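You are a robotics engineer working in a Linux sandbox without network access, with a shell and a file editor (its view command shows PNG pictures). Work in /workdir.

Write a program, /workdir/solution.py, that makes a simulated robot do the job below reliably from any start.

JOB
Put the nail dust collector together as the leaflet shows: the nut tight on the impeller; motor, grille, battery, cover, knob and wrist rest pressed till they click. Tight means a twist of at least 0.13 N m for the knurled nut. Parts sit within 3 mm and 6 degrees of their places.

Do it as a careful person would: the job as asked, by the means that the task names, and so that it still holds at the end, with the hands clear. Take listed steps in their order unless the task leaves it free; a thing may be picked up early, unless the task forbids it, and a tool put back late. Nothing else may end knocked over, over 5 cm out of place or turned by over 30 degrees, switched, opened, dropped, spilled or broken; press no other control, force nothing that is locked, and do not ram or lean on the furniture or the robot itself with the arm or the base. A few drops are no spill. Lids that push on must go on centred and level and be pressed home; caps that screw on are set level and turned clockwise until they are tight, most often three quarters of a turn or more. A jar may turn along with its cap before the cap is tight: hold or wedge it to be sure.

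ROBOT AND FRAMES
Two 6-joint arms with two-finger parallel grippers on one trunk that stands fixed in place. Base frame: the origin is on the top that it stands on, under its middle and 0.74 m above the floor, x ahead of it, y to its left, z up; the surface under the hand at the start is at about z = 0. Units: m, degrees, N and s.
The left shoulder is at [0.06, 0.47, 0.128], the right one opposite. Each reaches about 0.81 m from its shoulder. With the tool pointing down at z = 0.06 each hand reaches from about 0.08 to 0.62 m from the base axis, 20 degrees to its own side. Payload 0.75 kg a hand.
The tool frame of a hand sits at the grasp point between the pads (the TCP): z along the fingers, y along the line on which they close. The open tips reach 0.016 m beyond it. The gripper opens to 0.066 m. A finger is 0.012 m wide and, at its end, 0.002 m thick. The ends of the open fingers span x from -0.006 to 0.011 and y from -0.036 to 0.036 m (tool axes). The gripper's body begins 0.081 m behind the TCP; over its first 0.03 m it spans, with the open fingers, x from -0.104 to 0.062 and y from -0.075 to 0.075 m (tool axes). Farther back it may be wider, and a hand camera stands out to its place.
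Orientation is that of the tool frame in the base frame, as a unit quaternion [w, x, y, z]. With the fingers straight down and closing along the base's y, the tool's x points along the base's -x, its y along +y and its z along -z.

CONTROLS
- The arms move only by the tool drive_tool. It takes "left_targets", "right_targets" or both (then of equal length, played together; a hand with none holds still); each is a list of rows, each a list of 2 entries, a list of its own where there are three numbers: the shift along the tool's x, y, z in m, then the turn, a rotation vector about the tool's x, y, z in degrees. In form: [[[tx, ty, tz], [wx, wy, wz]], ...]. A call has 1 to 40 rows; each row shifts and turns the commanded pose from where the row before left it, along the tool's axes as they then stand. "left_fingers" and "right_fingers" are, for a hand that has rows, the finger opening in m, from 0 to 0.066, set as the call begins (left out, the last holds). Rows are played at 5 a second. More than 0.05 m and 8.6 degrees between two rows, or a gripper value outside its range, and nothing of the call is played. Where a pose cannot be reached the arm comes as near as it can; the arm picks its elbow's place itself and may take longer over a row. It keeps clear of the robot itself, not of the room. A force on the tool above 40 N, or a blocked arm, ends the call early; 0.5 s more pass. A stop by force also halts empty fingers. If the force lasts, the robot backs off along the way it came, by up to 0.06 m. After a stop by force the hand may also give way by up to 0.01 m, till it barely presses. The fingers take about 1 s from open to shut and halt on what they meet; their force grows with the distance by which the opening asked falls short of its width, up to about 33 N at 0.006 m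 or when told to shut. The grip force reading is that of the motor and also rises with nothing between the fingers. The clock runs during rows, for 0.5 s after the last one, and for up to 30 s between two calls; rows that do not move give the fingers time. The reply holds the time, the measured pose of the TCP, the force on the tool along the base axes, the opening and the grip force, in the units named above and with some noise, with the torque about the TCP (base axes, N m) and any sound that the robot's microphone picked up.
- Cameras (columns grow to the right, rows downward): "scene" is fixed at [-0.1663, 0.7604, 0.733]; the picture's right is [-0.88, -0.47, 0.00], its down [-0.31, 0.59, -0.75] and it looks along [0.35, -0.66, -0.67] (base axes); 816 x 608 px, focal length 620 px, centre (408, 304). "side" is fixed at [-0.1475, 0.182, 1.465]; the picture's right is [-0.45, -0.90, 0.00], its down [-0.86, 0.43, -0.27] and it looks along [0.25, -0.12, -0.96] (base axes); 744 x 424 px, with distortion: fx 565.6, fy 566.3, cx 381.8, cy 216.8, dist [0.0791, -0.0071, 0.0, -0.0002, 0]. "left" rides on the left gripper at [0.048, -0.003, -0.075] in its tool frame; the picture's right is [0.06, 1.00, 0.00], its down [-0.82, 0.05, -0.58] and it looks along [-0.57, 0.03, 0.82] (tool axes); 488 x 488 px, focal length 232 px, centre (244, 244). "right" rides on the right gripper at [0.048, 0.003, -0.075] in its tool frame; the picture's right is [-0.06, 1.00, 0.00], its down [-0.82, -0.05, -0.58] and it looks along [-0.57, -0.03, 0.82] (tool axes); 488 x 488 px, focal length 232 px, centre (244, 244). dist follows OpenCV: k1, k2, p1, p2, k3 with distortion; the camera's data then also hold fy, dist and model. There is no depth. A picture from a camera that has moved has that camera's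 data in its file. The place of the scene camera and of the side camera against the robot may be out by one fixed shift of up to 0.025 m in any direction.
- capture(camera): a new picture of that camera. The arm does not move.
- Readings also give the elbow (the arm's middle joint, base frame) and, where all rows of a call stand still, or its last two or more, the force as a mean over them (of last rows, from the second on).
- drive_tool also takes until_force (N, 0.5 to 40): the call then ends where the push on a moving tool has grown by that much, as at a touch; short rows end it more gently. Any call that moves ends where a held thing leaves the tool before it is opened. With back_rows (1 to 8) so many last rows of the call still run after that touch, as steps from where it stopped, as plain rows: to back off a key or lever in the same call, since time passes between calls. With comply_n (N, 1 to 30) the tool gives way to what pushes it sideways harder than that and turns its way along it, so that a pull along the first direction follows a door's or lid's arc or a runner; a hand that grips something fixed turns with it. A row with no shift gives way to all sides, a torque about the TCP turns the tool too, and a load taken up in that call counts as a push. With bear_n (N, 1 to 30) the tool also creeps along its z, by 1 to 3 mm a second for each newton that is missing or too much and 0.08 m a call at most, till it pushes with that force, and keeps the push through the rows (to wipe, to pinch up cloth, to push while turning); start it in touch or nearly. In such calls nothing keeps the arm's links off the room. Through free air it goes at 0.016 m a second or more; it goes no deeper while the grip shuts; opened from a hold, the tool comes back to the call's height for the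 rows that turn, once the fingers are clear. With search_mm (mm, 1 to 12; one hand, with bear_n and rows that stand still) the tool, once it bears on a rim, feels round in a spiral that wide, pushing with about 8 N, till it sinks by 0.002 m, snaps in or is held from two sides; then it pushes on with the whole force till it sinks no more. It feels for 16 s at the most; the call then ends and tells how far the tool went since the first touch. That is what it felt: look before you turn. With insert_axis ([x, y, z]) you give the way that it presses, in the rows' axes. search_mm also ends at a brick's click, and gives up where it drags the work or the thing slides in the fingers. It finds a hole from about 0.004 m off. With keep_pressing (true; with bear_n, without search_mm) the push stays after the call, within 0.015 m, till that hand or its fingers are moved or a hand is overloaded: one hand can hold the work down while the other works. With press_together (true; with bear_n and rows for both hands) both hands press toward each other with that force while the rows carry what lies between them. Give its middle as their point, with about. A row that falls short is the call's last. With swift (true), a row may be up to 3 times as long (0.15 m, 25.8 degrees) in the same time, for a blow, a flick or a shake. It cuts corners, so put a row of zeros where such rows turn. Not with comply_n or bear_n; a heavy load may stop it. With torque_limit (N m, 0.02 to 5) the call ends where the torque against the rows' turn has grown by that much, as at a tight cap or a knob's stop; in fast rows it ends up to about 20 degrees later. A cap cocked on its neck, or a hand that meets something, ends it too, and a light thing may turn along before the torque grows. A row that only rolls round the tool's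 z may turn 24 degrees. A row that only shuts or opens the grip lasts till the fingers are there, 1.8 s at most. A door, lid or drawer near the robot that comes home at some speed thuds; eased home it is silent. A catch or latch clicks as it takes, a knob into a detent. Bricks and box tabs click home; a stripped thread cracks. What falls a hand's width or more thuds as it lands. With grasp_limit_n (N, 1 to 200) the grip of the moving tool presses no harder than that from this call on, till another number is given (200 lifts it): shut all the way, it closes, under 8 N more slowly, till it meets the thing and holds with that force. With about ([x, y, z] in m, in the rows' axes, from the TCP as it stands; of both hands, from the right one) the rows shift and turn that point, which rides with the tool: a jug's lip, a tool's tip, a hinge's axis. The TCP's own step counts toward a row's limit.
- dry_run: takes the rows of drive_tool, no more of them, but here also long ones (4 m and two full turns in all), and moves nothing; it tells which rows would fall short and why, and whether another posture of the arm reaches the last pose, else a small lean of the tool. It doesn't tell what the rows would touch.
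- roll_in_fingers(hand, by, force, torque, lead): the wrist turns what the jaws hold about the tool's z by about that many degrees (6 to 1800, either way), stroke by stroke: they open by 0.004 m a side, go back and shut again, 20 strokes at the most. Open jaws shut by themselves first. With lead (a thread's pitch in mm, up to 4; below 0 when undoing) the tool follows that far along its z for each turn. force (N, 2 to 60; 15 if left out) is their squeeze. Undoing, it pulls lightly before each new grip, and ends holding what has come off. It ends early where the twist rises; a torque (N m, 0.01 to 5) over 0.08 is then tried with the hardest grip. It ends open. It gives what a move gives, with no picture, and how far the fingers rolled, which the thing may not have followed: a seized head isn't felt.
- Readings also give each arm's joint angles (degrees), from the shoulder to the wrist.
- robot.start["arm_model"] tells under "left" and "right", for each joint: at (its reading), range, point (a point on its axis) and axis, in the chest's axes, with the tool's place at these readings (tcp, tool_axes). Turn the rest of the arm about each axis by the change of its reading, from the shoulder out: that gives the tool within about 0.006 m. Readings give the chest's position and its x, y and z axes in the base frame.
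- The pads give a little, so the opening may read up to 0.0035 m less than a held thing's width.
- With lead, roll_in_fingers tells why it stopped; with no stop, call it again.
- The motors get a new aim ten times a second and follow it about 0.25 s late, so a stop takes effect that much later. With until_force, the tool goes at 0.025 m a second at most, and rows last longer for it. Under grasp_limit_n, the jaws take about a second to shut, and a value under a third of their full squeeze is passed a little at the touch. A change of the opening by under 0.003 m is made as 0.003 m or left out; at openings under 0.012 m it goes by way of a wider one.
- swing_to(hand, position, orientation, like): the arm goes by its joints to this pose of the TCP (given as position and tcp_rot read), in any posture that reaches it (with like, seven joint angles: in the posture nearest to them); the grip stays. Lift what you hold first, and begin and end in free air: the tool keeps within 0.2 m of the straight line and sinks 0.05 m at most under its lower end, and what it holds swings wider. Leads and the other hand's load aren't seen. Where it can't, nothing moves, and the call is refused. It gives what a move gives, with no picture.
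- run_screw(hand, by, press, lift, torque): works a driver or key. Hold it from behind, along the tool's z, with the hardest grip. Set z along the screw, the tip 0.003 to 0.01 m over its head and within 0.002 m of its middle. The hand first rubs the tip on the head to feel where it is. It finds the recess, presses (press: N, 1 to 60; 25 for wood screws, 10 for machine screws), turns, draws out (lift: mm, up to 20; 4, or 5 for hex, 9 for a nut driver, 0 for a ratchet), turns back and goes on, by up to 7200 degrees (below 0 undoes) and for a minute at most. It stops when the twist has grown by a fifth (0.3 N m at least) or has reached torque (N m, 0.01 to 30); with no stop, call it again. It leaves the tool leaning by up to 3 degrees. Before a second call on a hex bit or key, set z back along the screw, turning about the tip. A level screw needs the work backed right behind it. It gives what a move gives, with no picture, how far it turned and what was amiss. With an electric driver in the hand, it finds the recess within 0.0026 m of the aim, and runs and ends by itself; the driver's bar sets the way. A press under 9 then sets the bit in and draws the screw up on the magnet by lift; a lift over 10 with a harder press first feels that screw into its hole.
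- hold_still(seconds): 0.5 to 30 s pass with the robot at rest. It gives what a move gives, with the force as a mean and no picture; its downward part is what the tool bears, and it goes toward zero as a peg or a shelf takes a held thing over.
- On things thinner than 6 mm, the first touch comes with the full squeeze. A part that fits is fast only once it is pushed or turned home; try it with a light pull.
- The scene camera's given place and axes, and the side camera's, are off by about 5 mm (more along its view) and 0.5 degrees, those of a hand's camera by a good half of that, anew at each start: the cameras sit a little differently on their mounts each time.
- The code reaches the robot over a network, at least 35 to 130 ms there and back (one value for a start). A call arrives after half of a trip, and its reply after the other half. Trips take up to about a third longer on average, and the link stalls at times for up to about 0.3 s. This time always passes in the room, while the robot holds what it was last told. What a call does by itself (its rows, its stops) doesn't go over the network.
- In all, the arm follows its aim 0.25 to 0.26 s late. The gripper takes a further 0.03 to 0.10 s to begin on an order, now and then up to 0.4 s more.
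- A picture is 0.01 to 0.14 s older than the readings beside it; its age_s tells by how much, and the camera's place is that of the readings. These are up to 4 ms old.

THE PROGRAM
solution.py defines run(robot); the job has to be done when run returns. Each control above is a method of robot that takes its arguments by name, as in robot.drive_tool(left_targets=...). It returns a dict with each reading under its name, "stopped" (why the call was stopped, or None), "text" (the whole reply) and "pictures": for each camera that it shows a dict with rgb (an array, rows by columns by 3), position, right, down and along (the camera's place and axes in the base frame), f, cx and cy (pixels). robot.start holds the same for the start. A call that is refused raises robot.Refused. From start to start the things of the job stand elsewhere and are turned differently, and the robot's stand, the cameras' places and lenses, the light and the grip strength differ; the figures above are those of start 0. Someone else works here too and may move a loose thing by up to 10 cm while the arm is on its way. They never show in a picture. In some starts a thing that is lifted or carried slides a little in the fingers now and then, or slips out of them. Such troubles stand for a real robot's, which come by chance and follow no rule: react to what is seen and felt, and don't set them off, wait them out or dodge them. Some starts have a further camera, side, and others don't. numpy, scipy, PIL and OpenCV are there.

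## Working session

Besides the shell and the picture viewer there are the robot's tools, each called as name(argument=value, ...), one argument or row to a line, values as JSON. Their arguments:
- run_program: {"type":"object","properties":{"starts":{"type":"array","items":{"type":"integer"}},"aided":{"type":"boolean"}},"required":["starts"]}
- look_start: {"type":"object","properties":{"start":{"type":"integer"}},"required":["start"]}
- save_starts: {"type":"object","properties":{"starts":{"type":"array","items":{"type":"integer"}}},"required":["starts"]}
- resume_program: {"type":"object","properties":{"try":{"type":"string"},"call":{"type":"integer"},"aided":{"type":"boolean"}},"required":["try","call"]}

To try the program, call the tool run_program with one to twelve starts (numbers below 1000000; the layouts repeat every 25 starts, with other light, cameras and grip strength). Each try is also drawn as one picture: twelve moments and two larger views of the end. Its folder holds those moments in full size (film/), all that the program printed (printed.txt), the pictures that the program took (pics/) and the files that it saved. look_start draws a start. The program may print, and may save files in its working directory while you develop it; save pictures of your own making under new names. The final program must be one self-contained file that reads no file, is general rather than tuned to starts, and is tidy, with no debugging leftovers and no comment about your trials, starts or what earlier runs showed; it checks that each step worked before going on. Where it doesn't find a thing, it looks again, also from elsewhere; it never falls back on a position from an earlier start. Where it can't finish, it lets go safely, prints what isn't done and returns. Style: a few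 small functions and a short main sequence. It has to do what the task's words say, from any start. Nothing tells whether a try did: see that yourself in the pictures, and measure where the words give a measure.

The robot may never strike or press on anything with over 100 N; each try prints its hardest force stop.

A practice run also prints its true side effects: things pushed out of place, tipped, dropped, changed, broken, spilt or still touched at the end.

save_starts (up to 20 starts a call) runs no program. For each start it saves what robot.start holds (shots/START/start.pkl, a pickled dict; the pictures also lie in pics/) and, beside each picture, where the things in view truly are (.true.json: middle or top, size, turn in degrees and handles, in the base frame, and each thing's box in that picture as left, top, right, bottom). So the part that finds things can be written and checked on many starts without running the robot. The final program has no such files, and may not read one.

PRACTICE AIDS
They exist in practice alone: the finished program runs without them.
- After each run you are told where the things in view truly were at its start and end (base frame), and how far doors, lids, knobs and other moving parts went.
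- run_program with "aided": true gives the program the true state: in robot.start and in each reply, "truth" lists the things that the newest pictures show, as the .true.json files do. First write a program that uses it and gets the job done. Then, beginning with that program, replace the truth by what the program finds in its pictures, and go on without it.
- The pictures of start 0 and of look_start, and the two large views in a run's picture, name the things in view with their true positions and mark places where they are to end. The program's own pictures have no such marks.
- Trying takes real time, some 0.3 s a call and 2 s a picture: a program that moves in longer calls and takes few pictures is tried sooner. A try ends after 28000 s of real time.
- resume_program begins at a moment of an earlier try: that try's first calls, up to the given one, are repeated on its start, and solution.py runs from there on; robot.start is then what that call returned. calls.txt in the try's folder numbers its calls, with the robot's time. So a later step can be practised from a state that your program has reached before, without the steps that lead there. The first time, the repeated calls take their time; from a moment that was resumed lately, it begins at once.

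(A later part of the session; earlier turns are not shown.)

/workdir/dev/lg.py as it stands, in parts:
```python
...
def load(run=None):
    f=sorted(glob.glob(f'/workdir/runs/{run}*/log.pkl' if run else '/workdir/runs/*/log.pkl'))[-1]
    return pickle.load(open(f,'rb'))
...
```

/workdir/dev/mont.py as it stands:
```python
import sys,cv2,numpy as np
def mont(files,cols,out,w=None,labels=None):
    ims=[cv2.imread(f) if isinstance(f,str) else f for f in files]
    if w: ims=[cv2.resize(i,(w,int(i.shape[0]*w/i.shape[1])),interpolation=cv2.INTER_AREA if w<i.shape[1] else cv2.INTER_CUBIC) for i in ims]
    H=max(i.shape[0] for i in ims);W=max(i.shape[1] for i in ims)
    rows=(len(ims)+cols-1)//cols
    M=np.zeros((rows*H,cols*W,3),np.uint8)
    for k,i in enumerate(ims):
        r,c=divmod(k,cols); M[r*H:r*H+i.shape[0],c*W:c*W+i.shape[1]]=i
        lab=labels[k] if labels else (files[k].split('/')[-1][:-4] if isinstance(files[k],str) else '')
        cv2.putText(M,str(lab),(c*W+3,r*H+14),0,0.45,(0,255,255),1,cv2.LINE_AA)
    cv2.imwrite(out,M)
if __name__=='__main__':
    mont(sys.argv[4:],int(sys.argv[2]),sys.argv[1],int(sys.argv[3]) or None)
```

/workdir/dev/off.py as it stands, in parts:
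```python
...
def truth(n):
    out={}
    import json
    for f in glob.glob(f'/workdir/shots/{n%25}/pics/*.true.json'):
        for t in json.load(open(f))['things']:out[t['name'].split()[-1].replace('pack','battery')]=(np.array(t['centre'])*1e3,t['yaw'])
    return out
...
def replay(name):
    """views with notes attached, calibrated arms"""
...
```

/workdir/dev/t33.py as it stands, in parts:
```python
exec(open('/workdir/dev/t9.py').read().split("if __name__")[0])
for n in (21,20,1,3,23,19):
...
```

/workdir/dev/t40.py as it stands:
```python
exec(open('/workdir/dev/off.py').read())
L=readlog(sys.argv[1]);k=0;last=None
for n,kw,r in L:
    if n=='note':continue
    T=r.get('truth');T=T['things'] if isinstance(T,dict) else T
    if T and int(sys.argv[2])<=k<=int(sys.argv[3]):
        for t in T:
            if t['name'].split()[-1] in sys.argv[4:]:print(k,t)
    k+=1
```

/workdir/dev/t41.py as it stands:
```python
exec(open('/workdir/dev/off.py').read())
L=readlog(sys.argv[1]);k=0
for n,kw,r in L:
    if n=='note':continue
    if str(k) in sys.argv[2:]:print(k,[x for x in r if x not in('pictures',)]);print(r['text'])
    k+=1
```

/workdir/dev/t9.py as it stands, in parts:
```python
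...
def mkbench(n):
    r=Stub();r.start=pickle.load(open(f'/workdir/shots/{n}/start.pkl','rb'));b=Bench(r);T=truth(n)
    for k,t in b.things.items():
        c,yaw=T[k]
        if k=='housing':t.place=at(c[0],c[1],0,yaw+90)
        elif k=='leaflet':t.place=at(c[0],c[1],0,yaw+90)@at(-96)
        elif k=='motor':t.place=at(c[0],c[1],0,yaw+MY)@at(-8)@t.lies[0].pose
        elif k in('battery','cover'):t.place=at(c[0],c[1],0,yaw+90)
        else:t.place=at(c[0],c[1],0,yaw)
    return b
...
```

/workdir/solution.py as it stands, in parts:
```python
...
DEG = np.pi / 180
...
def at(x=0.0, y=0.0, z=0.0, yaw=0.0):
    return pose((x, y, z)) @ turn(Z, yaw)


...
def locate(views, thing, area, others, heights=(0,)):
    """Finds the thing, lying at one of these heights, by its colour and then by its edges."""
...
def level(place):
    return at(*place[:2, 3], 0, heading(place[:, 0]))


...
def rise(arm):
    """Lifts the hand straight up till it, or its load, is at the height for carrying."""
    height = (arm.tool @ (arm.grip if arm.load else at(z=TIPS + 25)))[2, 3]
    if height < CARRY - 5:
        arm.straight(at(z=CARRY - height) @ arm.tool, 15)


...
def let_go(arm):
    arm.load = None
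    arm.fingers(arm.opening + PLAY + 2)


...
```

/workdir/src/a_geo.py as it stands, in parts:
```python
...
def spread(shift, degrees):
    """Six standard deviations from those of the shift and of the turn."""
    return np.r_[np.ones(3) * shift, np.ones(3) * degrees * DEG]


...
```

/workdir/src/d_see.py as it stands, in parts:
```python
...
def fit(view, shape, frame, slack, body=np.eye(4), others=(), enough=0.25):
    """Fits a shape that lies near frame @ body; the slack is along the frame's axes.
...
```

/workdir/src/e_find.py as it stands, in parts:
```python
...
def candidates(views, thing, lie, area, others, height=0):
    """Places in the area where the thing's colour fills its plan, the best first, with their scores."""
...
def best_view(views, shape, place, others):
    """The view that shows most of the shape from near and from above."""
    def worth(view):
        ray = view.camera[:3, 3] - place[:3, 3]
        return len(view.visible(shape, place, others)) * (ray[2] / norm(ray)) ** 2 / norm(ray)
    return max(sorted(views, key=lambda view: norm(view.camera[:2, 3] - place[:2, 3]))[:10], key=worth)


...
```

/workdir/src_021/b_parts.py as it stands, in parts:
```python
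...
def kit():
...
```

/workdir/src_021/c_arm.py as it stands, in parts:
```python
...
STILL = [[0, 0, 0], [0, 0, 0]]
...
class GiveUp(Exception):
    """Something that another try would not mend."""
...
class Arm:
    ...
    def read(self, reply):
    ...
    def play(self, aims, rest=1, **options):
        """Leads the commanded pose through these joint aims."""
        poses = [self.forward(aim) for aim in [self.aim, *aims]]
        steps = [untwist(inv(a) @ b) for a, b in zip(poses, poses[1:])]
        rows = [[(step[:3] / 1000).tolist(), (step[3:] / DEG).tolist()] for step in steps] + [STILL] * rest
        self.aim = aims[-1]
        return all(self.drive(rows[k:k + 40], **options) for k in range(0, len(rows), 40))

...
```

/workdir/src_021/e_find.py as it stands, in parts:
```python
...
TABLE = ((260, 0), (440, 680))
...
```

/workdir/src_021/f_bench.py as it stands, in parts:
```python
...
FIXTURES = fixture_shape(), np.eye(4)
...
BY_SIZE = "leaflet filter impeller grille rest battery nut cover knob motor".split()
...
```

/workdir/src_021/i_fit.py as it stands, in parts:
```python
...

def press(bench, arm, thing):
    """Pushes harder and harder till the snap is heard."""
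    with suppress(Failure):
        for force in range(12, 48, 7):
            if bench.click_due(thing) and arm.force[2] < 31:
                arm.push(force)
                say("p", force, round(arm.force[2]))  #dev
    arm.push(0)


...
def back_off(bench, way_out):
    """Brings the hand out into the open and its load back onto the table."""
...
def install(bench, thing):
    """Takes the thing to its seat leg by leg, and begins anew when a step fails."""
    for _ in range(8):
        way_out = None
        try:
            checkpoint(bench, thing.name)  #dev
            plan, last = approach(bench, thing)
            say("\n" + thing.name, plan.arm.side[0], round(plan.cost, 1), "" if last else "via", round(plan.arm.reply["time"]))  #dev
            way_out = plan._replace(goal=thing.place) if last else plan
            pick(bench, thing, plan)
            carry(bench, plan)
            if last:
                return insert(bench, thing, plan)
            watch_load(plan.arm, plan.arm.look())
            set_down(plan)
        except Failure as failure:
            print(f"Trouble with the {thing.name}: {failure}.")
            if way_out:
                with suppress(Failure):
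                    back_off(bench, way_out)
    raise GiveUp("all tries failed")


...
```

View /workdir/dev/m.png

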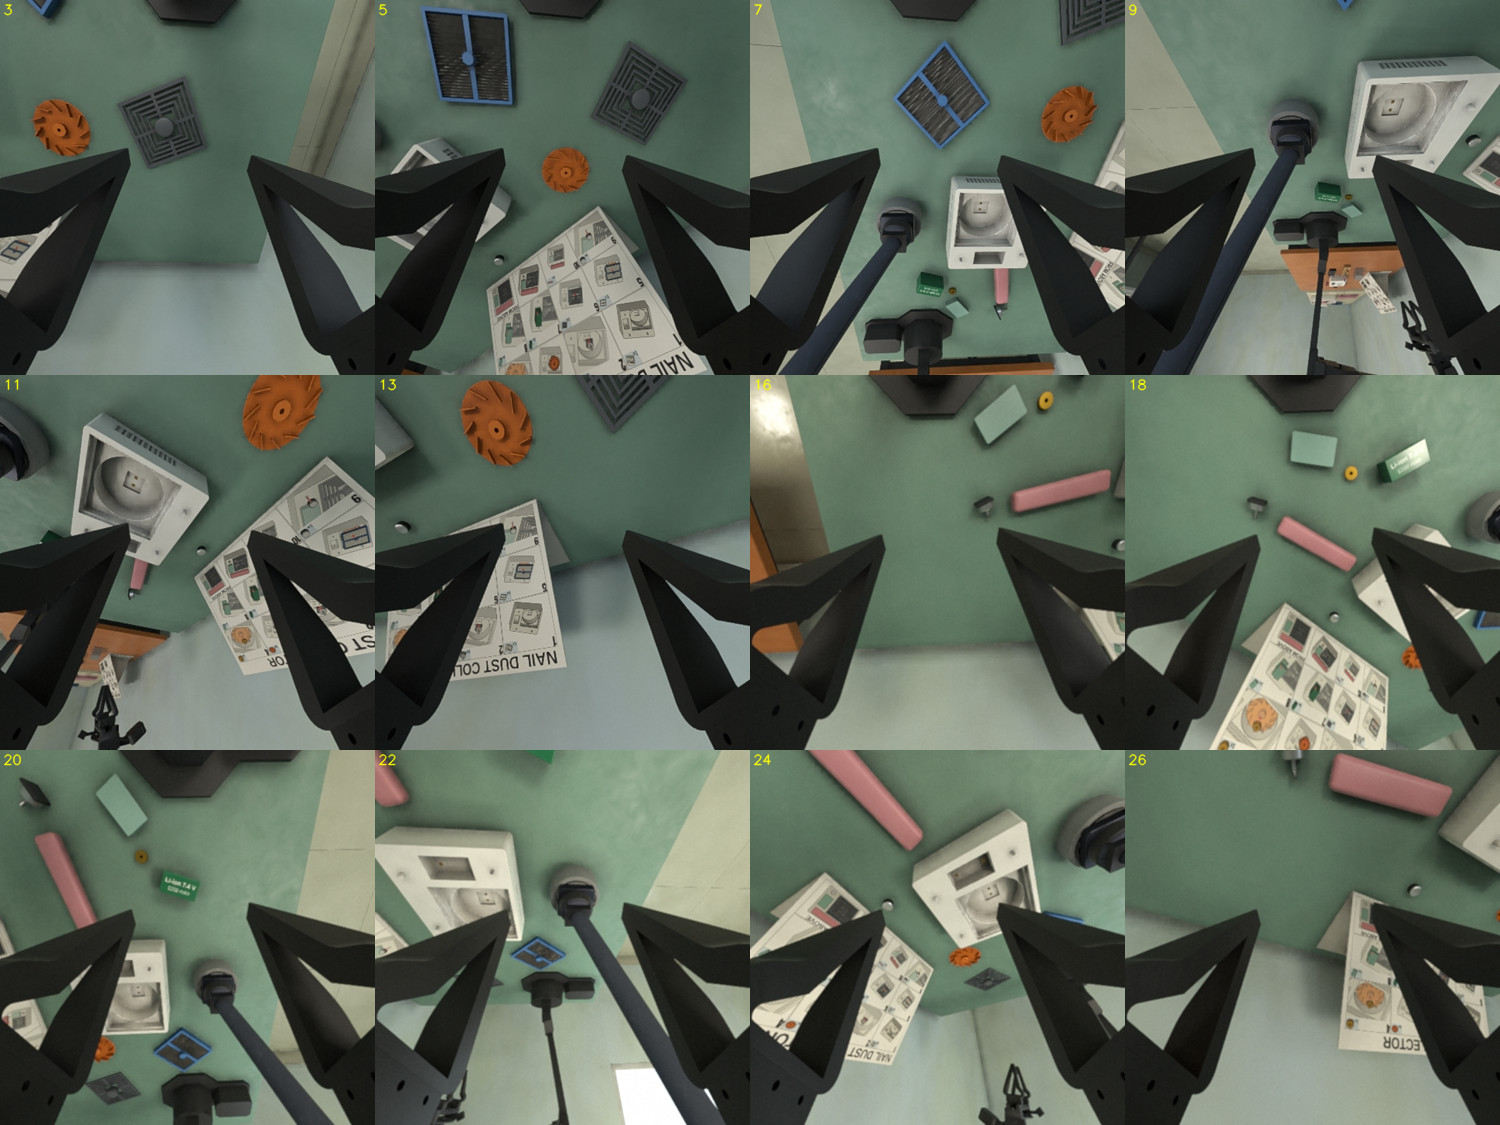

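```bash
cd /workdir; cat > dev/t44.py <<'E'
exec(open('/workdir/dev/off.py').read())
for run in sys.argv[2:]:
    L,arms,V=replay(run);s,M=pickle.load(open(f'runs/{run}/marks.pkl','rb'));m=M[0];n=int(run.split('start')[1]);T=truth(n)
    for a,d in zip(arms.values(),m['arms']):a.hue=d['hue']
    V=[v for v in V if v.call<=m['call']];K={t.name:t for t in kit()}
    for name in sys.argv[1].split(','):
        th=K[name];oth=[FIXTURES]+[(K[k].shape,p) for k,p in m['places'].items() if p is not None and k!=name and (k=='housing' or BY_SIZE.index(k)<BY_SIZE.index(name))]
        out=[]
        for lie in th.lies:
          for frame,score in itertools.islice(candidates(V,th,lie,TABLE,oth),3):
            v=best_view(V,th.shape,frame@lie.pose,oth);place,match=fit(v,th.shape,frame,spread((4,4,2),(.5,.5,5)),lie.pose,oth)
            out.append(f"d{norm(place[:2,3]-T[name][0][:2]):.0f} s{score:.2f} m{match:.2f} v{v.call}")
        print(run,name,' | '.join(out))
E
python dev/t44.py battery,cover,knob,nut 021_start11 021_start3 021_start4 021_start5 021_start7 021_start9
```

```text
021_start11 battery d9 s0.34 m0.41 v20 | d13 s0.18 m0.17 v18 | d26 s0.17 m0.20 v20
021_start11 cover d11 s0.47 m0.81 v18 | d11 s0.27 m0.17 v18 | d10 s0.24 m0.13 v18
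021_start11 knob d10 s0.59 m0.79 v31 | d320 s0.58 m0.42 v16 | d514 s0.28 m0.11 v3
021_start11 nut d11 s0.84 m0.58 v20
021_start3 battery d9 s0.56 m0.86 v24 | d11 s0.29 m0.23 v22 | d2 s0.28 m0.23 v22
021_start3 cover d12 s0.45 m0.77 v24 | d396 s0.26 m0.26 v20 | d487 s0.22 m0.26 v9
021_start3 knob d9 s0.77 m0.72 v20 | d111 s0.48 m0.38 v24 | d394 s0.38 m0.33 v16
021_start3 nut d10 s0.72 m0.88 v31 | d669 s0.35 m0.11 v18 | d687 s0.21 m0.11 v18
021_start4 battery d2 s0.53 m0.60 v20 | d18 s0.35 m0.24 v20 | d19 s0.28 m0.26 v20
021_start4 cover d4 s0.49 m0.86 v18 | d2 s0.24 m0.18 v18 | d9 s0.24 m0.15 v18
021_start4 knob d364 s0.65 m0.40 v20 | d0 s0.56 m0.60 v22 | d851 s0.34 m0.14 v16
021_start4 nut d2 s0.61 m0.76 v22
021_start5 battery d3 s0.64 m0.65 v46 | d21 s0.36 m0.19 v42 | d5 s0.34 m0.19 v35
021_start5 cover d4 s0.43 m0.89 v26 | d487 s0.23 m0.28 v9 | d660 s0.23 m0.22 v5
021_start5 knob d3 s0.61 m0.80 v40 | d315 s0.44 m0.44 v18 | d615 s0.33 m0.31 v20
021_start5 nut d4 s0.92 m0.79 v26
021_start7 battery d3 s0.60 m0.57 v16 | d19 s0.32 m0.30 v16 | d22 s0.31 m0.24 v16
021_start7 cover d5 s0.47 m0.98 v20 | d5 s0.23 m0.16 v18 | d7 s0.23 m0.16 v18
021_start7 knob d5 s0.74 m0.72 v18 | d359 s0.39 m0.29 v44 | d927 s0.33 m0.18 v3
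021_start7 nut d5 s0.92 m0.85 v26
021_start9 battery d3 s0.64 m0.77 v16 | d9 s0.32 m0.25 v16 | d4 s0.31 m0.20 v18
021_start9 cover d2 s0.41 m0.81 v46 | d439 s0.23 m0.26 v20 | d8 s0.22 m0.11 v46
021_start9 knob d2 s0.76 m0.69 v22 | d478 s0.45 m0.31 v44 | d245 s0.30 m0.22 v20
021_start9 nut d2 s0.76 m0.75 v24
```

```bash
cd /workdir; python dev/calls.py 021_start4 296 322 | cut -c1-170; python dev/t40.py 021_start4 276 322 nut | cut -c1-200 | awk '{$1=$1};1' | uniq -f1 ; python dev/t41.py 021_start3 | head -0; cat runs/021_start3/marks.txt | tr '\n' ' '
```

```text
296 r 8 2.3s tips [142.   82.6  60.1] z [0.7 1.6] q5 -105 F [1.4, 3.7, 2.0] T 0.03 o 37.8 0.0  
297 r 5 1.8s tips [141.9  80.5  44.4] z [0.4 0.1] q5 -105 F [0.2, -1.1, 1.3] T 0.01 o 37.8 0.0  
298 r 3 1.5s tips [141.   79.2  37.7] z [ 0.1 -0.7] q5 -105 F [-1.4, -5.9, 1.7] T -0.02 o 37.8 0.0  
299 r 3 1.3s tips [141.1  79.4  37.2] z [ 0.1 -0.7] q5 -105 F [0.5, 1.3, 2.6] T 0.0 o 37.8 0.1  
300 r 3 1.4s tips [140.7  78.   37.5] z [ 0. -1.] q5 -105 F [-0.1, -7.7, -0.9] T 0.02 o 37.8 0.0  
301 r 3 1.4s tips [141.   79.4  37.1] z [ 0.1 -0.6] q5 -105 F [2.2, 3.7, -0.3] T 0.02 o 37.8 0.0  
302 r 6 2.4s tips [140.7  78.8  37.7] z [ 0.1 -0.7] q5 -105 F [2.4, 8.7, 3.8] T 0.0 o 22.9 19.4 right_fingers=0.02  
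303 r 6 2.0s tips [140.7  78.7  37.7] z [ 0.1 -0.7] q5 -105 F [1.2, 8.0, 3.2] T 0.01 o 22.7 32.7 right_fingers=0.0  
304 r 5 1.8s tips [140.8  78.7  37.6] z [ 0.1 -0.7] q5 -105 F [-0.3, -0.1, 5.2] T -0.01 o 22.7 31.9  
305 r 1 1.0s tips [140.8  78.7  37.6] z [ 0.1 -0.7] q5 -104 F [1.9, 8.5, 8.6] T 0.23 o 22.7 31.9  
306 r 1 0.9s tips [140.8  78.7  37.6] z [ 0.1 -0.7] q5 -103 F [1.2, 2.5, 5.3] T 0.19 o 22.7 32.2  
307 r 1 1.1s tips [140.8  78.6  37.6] z [ 0.2 -0.6] q5 -101 F [1.1, 1.5, 5.2] T 0.22 o 22.7 31.9  
308 r 1 0.9s tips [140.8  78.6  37.6] z [ 0.2 -0.6] q5 -100 F [-0.6, -5.0, 2.8] T 0.2 o 22.7 32.6  
309 r 1 1.0s tips [140.8  78.6  37.6] z [ 0.2 -0.7] q5 -99 F [-1.1, -4.6, 3.0] T 0.23 o 22.7 32.4  
310 r 1 1.0s tips [140.8  78.6  37.6] z [ 0.1 -0.8] q5 -98 F [-0.8, -7.7, 2.9] T 0.2 o 22.7 31.6  
311 r 1 1.0s tips [140.8  78.7  37.6] z [ 0.1 -0.6] q5 -97 F [2.2, 9.2, 7.9] T 0.28 o 22.7 32.4  
312 r 1 1.4s tips [140.8  78.6  37.6] z [ 0.1 -0.6] q5 -95 F [0.9, 3.1, 5.2] T 0.24 o 22.7 32.2  
313 r 1 0.9s tips [140.9  78.6  37.6] z [ 0.2 -0.7] q5 -94 F [0.0, -4.3, 4.3] T 0.25 o 22.7 32.5  
314 r 1 1.0s tips [140.8  78.6  37.6] z [ 0.2 -0.6] q5 -93 F [-0.5, -3.6, 3.5] T 0.3 o 22.7 31.9  
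315 r 1 1.0s tips [140.8  78.6  37.6] z [ 0.1 -0.6] q5 -91 F [0.2, -3.6, 3.4] T 0.33 o 22.7 32.4  
316 r 5 1.8s tips [140.7  78.5  37.6] z [ 0.1 -0.7] q5 -91 F [-0.3, -4.4, -0.8] T 0.03 o 22.7 32.3  
317 r 6 2.2s tips [140.5  78.2  37.4] z [ 0.1 -0.8] q5 -91 F [-0.9, -4.8, -2.0] T 0.03 o 34.7 0.0 right_fingers=0.035  
318 r 12 3.2s tips [139.7  76.7 129.6] z [-0.  -1.1] q5 -91 F [-3.1, -13.0, -2.7] T 0.05 o 34.7 0.0  
319 r 6 2.4s tips [139.7  76.9 129.6] z [-0.  -1.1] q5 -91 F [-2.0, -11.1, -2.1] T 0.06 o 65.7 0.1 right_fingers=0.066  
    housing  m0.88 [160.8  48.8  -0.2] [-1.  -1.7 -0.5] [ 0.  0. -0.] 176
    after {'name': 'nut', 'way': array([ 0.12,  0.11, -1.17, -0.01, -0.  , -0.  ]), 'match': np.float64(0.7444654886225998)}
321 r 31 8.4s tips [ 324.7 -471.3  270.3] z [-10.8   2. ] q5 -4 F [4.6, -0.2, 1.8] T 0.04 o 65.7 0.1  
322 l 22 5.6s tips [-28.9 267.4 105.3] z [ 1.9 -1.1] q5 49 F [0.1, -2.3, 1.8] T -0.06 o 65.7 0.1 left_fingers=0.066  
276 {'name': 'knurled nut', 'centre': [0.14, 0.08, 0.041], 'size': [0.024, 0.024, 0.009], 'yaw': -40.0, 'tilt': 0, 'foot_top_z': [0.037, 0.046]}
279 {'name': 'knurled nut', 'centre': [0.14, 0.08, 0.041], 'size': [0.024, 0.024, 0.009], 'yaw': 148.0, 'tilt': 0, 'foot_top_z': [0.036, 0.045]}
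302 {'name': 'knurled nut', 'centre': [0.139, 0.08, 0.041], 'size': [0.024, 0.024, 0.009], 'yaw': 149.0, 'tilt': 0, 'foot_top_z': [0.036, 0.045]}
303 {'name': 'knurled nut', 'centre': [0.139, 0.08, 0.041], 'size': [0.024, 0.024, 0.009], 'yaw': 148.0, 'tilt': 0, 'foot_top_z': [0.036, 0.045]}
306 {'name': 'knurled nut', 'centre': [0.139, 0.08, 0.041], 'size': [0.024, 0.024, 0.009], 'yaw': 147.0, 'tilt': 0, 'foot_top_z': [0.036, 0.045]}
307 {'name': 'knurled nut', 'centre': [0.139, 0.08, 0.041], 'size': [0.024, 0.024, 0.009], 'yaw': 145.0, 'tilt': 0, 'foot_top_z': [0.036, 0.045]}
308 {'name': 'knurled nut', 'centre': [0.139, 0.08, 0.041], 'size': [0.024, 0.024, 0.009], 'yaw': 144.0, 'tilt': 0, 'foot_top_z': [0.036, 0.045]}
309 {'name': 'knurled nut', 'centre': [0.139, 0.08, 0.041], 'size': [0.024, 0.024, 0.009], 'yaw': 143.0, 'tilt': 0, 'foot_top_z': [0.036, 0.045]}
310 {'name': 'knurled nut', 'centre': [0.139, 0.08, 0.041], 'size': [0.024, 0.024, 0.009], 'yaw': 141.0, 'tilt': 0, 'foot_top_z': [0.036, 0.045]}
311 {'name': 'knurled nut', 'centre': [0.139, 0.08, 0.041], 'size': [0.024, 0.024, 0.009], 'yaw': 140.0, 'tilt': 0, 'foot_top_z': [0.036, 0.045]}
312 {'name': 'knurled nut', 'centre': [0.139, 0.08, 0.041], 'size': [0.024, 0.024, 0.009], 'yaw': 139.0, 'tilt': 0, 'foot_top_z': [0.036, 0.045]}
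313 {'name': 'knurled nut', 'centre': [0.139, 0.08, 0.041], 'size': [0.024, 0.024, 0.009], 'yaw': 138.0, 'tilt': 0, 'foot_top_z': [0.036, 0.045]}
314 {'name': 'knurled nut', 'centre': [0.139, 0.08, 0.041], 'size': [0.024, 0.024, 0.009], 'yaw': 137.0, 'tilt': 0, 'foot_top_z': [0.036, 0.045]}
315 {'name': 'knurled nut', 'centre': [0.139, 0.08, 0.041], 'size': [0.024, 0.024, 0.009], 'yaw': 135.0, 'tilt': 0, 'foot_top_z': [0.036, 0.045]}
48 motor 66 motor 80 over motor 100 impeller 113 over impeller 130 nut 146 nut 159 over nut 279 filter 290 over filter 313 grille 325 over grille 343 battery 362 over battery 386 cover 398 over cover 416 knob 430 over knob 452 rest 464 over rest 
```

```bash
cd /workdir; python - <<'E'
def sub(f,a,b):
    s=open(f).read();assert s.count(a)==1,(f,s.count(a),a);open(f,'w').write(s.replace(a,b))
I='src/i_fit.py'
sub(I,'''    press(bench, arm, thing)


def revisit''','''    press(bench, arm, thing)
    let_go(arm)
    rise(arm)


def revisit''')
sub(I,'''    way_out = None
    for _ in range(9):
        try:
            back_off(bench, way_out)
''','''    way_out, trouble = None, False
    for _ in range(10):
        try:
            if trouble:
                back_off(bench, way_out)
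                trouble = False
''')
sub(I,'''{failure}.")
    raise GiveUp("all''','''{failure}.")
            trouble = True
    raise GiveUp("all''')
sub('src/c_arm.py','rows = [[(step[:3] / 1000).tolist(), (step[3:] / DEG).tolist()] for step in steps] + [STILL] * rest','rows = [(step / spread(1000, 1)).round(7).reshape(2, 3).tolist() for step in steps] + [STILL] * rest')
sub('dev/t9.py','lies[0].pose','lies[0].poses[POSE]');sub('dev/t9.py','MY=0','MY=0;POSE=int(os.environ.get("POSE",0))')
s=open('dev/t44.py').read().replace('lie.pose,oth)\n','lie.poses[0],oth)\n');open('dev/t44.py','w').write(s)
E
dev/mk.sh src/[a-i]*.py; python dev/names.py solution.py | grep -v "unused local"
cat > dev/t45.py <<'E'
exec(open('/workdir/dev/off.py').read())
def setup(run):
    L,arms,V=replay(run);s,M=pickle.load(open(f'runs/{run}/marks.pkl','rb'));m=M[0]
    for a,d in zip(arms.values(),m['arms']):a.hue=d['hue']
    return V,m,{t.name:t for t in kit()}
def tell(f):return f"{f.place[:3,3].round()} tilt {np.degrees(np.arccos(f.place[2,2])):.0f} roll {np.degrees(np.arcsin(f.place[2,1])):.0f} m{f.match:.2f} s{f.sure:.2f}" if f.place is not None else None
V,m,K=setup('021_start7');oth=[FIXTURES]+[(K[k].shape,p) for k,p in m['places'].items() if p is not None and k!='motor']
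for lo,hi in((52,52),(55,55),(56,82),(95,125),(0,48)):
    t=time.time();f=locate([v for v in V if lo<=v.call<=hi],K['motor'],TABLE if hi>lo else((445,-161),(140,140)),oth);print(lo,tell(f),round(time.time()-t))
for run in('021_start3','021_start4','021_start5','021_start9','021_start11','019_start0'):
    V,m,K=setup(run);oth=[FIXTURES]+[(K[k].shape,p) for k,p in m['places'].items() if p is not None and k!='motor']
    print(run,tell(locate([v for v in V if v.call<=m['call']],K['motor'],TABLE,oth)))
    for v in [v for v in V if 'measure' in v.notes][:3]:
        K['motor'].place=v.notes['measure']['prior'];lie,fr=K['motor'].footing()
        print('   ',[round(fit(v,K['motor'].shape,at(z=fr[2,3])@level(fr),spread((3,3,1.5),(.3,.3,3)),b,oth)[1],2) for b in lie.poses])
E
python dev/t45.py
```

```text
1531 solution.py
unused globals ['os']
unused methods ['__getattr__']
long lines [230, 267, 831, 1468, 1525, 1526, 1528, 1529]
52 [ 415. -223.   21.] tilt 120 roll -19 m0.49 s0.14 6
55 [ 416. -223.   20.] tilt 119 roll -19 m0.62 s0.32 5
56 [ 416. -221.   21.] tilt 119 roll -19 m0.45 s0.13 19
95 [ 418. -219.   20.] tilt 119 roll -19 m0.63 s0.22 19
0 [ 447. -164.   15.] tilt 94 roll -0 m0.67 s0.24 16
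021_start3 [ 114. -120.   15.] tilt 95 roll -0 m0.76 s0.38
    [np.float64(0.61), np.float64(0.43), np.float64(0.44), np.float64(0.43), np.float64(0.34), np.float64(0.34)]
    [np.float64(0.52), np.float64(0.34), np.float64(0.26), np.float64(0.32), np.float64(0.25), np.float64(0.27)]
    [np.float64(0.55), np.float64(0.33), np.float64(0.24), np.float64(0.27), np.float64(0.28), np.float64(0.29)]
021_start4 [  94. -351.   16.] tilt 95 roll 0 m0.61 s0.25
    [np.float64(0.54), np.float64(0.47), np.float64(0.41), np.float64(0.43), np.float64(0.4), np.float64(0.42)]
    [np.float64(0.52), np.float64(0.43), np.float64(0.35), np.float64(0.36), np.float64(0.33), np.float64(0.33)]
    [np.float64(0.58), np.float64(0.28), np.float64(0.32), np.float64(0.29), np.float64(0.29), np.float64(0.27)]
021_start5 [ 219. -280.   16.] tilt 94 roll -0 m0.62 s0.24
    [np.float64(0.56), np.float64(0.45), np.float64(0.35), np.float64(0.33), np.float64(0.3), np.float64(0.27)]
    [np.float64(0.59), np.float64(0.39), np.float64(0.28), np.float64(0.25), np.float64(0.26), np.float64(0.24)]
    [np.float64(0.47), np.float64(0.28), np.float64(0.26), np.float64(0.25), np.float64(0.23), np.float64(0.22)]
021_start9 [484. -76.  15.] tilt 94 roll 0 m0.64 s0.26
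    [np.float64(0.57), np.float64(0.49), np.float64(0.42), np.float64(0.4), np.float64(0.37), np.float64(0.34)]
    [np.float64(0.53), np.float64(0.37), np.float64(0.34), np.float64(0.3), np.float64(0.28), np.float64(0.28)]
    [np.float64(0.47), np.float64(0.34), np.float64(0.3), np.float64(0.24), np.float64(0.26), np.float64(0.24)]
021_start11 [ 291. -374.   15.] tilt 94 roll -0 m0.58 s0.23
    [np.float64(0.0), np.float64(0.0), np.float64(0.0), np.float64(0.0), np.float64(0.0), np.float64(0.0)]
    [np.float64(0.57)]
    [np.float64(0.53)]
019_start0 [ 177. -282.   16.] tilt 94 roll 0 m0.71 s0.31
    [np.float64(0.61), np.float64(0.44), np.float64(0.42), np.float64(0.4), np.float64(0.38), np.float64(0.37)]
    [np.float64(0.56), np.float64(0.4), np.float64(0.33), np.float64(0.31), np.float64(0.33), np.float64(0.31)]
    [np.float64(0.54), np.float64(0.39), np.float64(0.3), np.float64(0.27), np.float64(0.28), np.float64(0.27)]
```

```bash
cd /workdir; (OPENBLAS_NUM_THREADS=1 python dev/t9.py $(seq 0 24) > dev/pa.txt 2>&1 &) ; POSE=1 OPENBLAS_NUM_THREADS=1 timeout 500 python dev/t9.py 0 2 3 4 5 7 9 11 13 | cut -c1-100; cat dev/pa.txt
```

```text
0 mot:r9.8/t20>(190,-275)r7.8/t37>(190,-275)r4.5/t0 imp:l0.2/t0 nut:r2.3/t0 fil:l0.5/t0 gri:l0.3/t0 
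2 mot:r10.4/t35>(390,-175)r4.7/t0 imp:l0.1/t0 nut:r2.5/t0 fil:l0.0/t0 gri:l0.1/t0 bat:r0.8/t0 cov:r0
3 mot:r9.5/t35>(165,-100)l5.2/t12 imp:l0.1/t0 nut:l5.2/t12>(415,275)l2.3/t0 fil:l0.1/t0 gri:l0.0/t0 
4 mot:r9.8/t50>(90,-200)r5.0/t12 imp:l0.1/t0 nut:r2.9/t0 fil:l0.0/t0 gri:l0.1/t0 bat:r1.0/t0 cov:r0.
5 mot:r9.8/t35>(215,-275)r4.9/t12 imp:l0.1/t0 nut:r2.8/t0 fil:l0.0/t0 gri:l0.1/t0 bat:r4.9/t36 cov:r
7 mot:r10.8/t20>(315,75)l8.4/t35>(315,100)l5.3/t12 imp:l1.7/t12 nut:r2.3/t0 fil:r1.7/t12 gri:l1.8/t1
9 mot:r12.9/t50>(290,-250)r5.0/t12 imp:l0.1/t0 nut:r2.9/t0 fil:l0.0/t0 gri:l0.1/t0 bat:r0.8/t0 cov:r
11 mot:r8.5/t50>(290,-400)r4.4/t0 imp:l0.1/t0 nut:r2.4/t0 fil:l0.0/t0 gri:l0.1/t0 bat:r0.8/t0 cov:r5
13 mot:r8.6/t35>(315,-300)r4.4/t0 imp:l0.1/t0 nut:r2.3/t0 fil:l0.0/t0 gri:l0.1/t0 bat:r1.0/t0 cov:r0
0 mot:r8.1/t37>(190,-275)r4.5/t0 imp:l0.2/t0 nut:r2.3/t0 fil:l0.5/t0 gri:l0.3/t0 bat:r0.5/t0 cov:r0.3/t0 kno:r0.0/t0 res:r0.4/t0 17s
1 mot:r8.3/t35>(190,-250)r4.4/t0 imp:l0.2/t0 nut:l4.3/t12>(415,100)l2.4/t0 fil:l0.3/t0 gri:l0.3/t0 bat:r0.8/t0 cov:r0.5/t0 kno:r2.0/t24 res:r0.2/t0 23s
2 mot:r8.9/t35>(390,-175)r4.7/t0 imp:l0.1/t0 nut:r2.5/t0 fil:l0.0/t0 gri:l0.1/t0 bat:r0.8/t0 cov:r0.5/t0 kno:r0.0/t0 res:r1.3/t12 19s
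3 mot:r8.5/t35>(165,-100)l5.2/t12 imp:l0.1/t0 nut:l5.2/t12>(415,275)l2.3/t0 fil:l0.1/t0 gri:l0.0/t0 bat:r3.2/t24 cov:r2.0/t12 kno:r0.5/t0 res:r5.3/t36 34s
4 mot:r14.7/t50>(90,-200)r5.0/t12 imp:l0.1/t0 nut:r2.9/t0 fil:l0.0/t0 gri:l0.1/t0 bat:r1.0/t0 cov:r0.5/t0 kno:r1.4/t12 res:r1.2/t12 18s
5 mot:r8.5/t35>(215,-275)r4.9/t12 imp:l0.1/t0 nut:r2.8/t0 fil:l0.0/t0 gri:l0.1/t0 bat:r4.9/t36 cov:r0.4/t0 kno:r0.3/t0 res:r2.4/t12 19s
6 mot:r8.6/t35>(140,-100)r4.9/t12 imp:l0.1/t0 nut:r2.8/t0 fil:l0.3/t0 gri:l0.1/t0 bat:r0.6/t0 cov:r2.0/t12 kno:r0.0/t0 res:r2.0/t12 28s
7 mot:r9.3/t37>(265,-275)r4.5/t0 imp:l1.7/t12 nut:r2.3/t0 fil:r1.7/t12 gri:l1.8/t12 bat:r0.7/t0 cov:r0.8/t0 kno:r0.0/t0 res:r0.1/t0 24s
```

```bash
cd /workdir; cat dev/pa.txt; ps aux | grep python | head; free -m; wc -l src/*.py
```

```text
0 mot:r8.1/t37>(190,-275)r4.5/t0 imp:l0.2/t0 nut:r2.3/t0 fil:l0.5/t0 gri:l0.3/t0 bat:r0.5/t0 cov:r0.3/t0 kno:r0.0/t0 res:r0.4/t0 17s
1 mot:r8.3/t35>(190,-250)r4.4/t0 imp:l0.2/t0 nut:l4.3/t12>(415,100)l2.4/t0 fil:l0.3/t0 gri:l0.3/t0 bat:r0.8/t0 cov:r0.5/t0 kno:r2.0/t24 res:r0.2/t0 23s
2 mot:r8.9/t35>(390,-175)r4.7/t0 imp:l0.1/t0 nut:r2.5/t0 fil:l0.0/t0 gri:l0.1/t0 bat:r0.8/t0 cov:r0.5/t0 kno:r0.0/t0 res:r1.3/t12 19s
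3 mot:r8.5/t35>(165,-100)l5.2/t12 imp:l0.1/t0 nut:l5.2/t12>(415,275)l2.3/t0 fil:l0.1/t0 gri:l0.0/t0 bat:r3.2/t24 cov:r2.0/t12 kno:r0.5/t0 res:r5.3/t36 34s
4 mot:r14.7/t50>(90,-200)r5.0/t12 imp:l0.1/t0 nut:r2.9/t0 fil:l0.0/t0 gri:l0.1/t0 bat:r1.0/t0 cov:r0.5/t0 kno:r1.4/t12 res:r1.2/t12 18s
5 mot:r8.5/t35>(215,-275)r4.9/t12 imp:l0.1/t0 nut:r2.8/t0 fil:l0.0/t0 gri:l0.1/t0 bat:r4.9/t36 cov:r0.4/t0 kno:r0.3/t0 res:r2.4/t12 19s
6 mot:r8.6/t35>(140,-100)r4.9/t12 imp:l0.1/t0 nut:r2.8/t0 fil:l0.3/t0 gri:l0.1/t0 bat:r0.6/t0 cov:r2.0/t12 kno:r0.0/t0 res:r2.0/t12 28s
7 mot:r9.3/t37>(265,-275)r4.5/t0 imp:l1.7/t12 nut:r2.3/t0 fil:r1.7/t12 gri:l1.8/t12 bat:r0.7/t0 cov:r0.8/t0 kno:r0.0/t0 res:r0.1/t0 24s
8 mot:r9.2/t37>(115,-175)r4.7/t0 imp:l0.1/t0 nut:r2.6/t0 fil:l0.0/t0 gri:l0.1/t0 bat:r0.6/t0 cov:r0.7/t0 kno:r0.0/t0 res:r1.3/t12 25s
agent    31193  0.0  0.0   4320  2608 ?        S    02:52   0:00 grep python
               total        used        free      shared  buff/cache   available
Mem:            3984         409        3168          13         635        3574
Swap:              0           0           0
  135 src/a_geo.py
  133 src/b_parts.py
  257 src/c_arm.py
  173 src/d_see.py
  116 src/e_find.py
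  180 src/f_bench.py
  122 src/g_plan.py
  146 src/h_work.py
  235 src/i_fit.py
 1497 total
```

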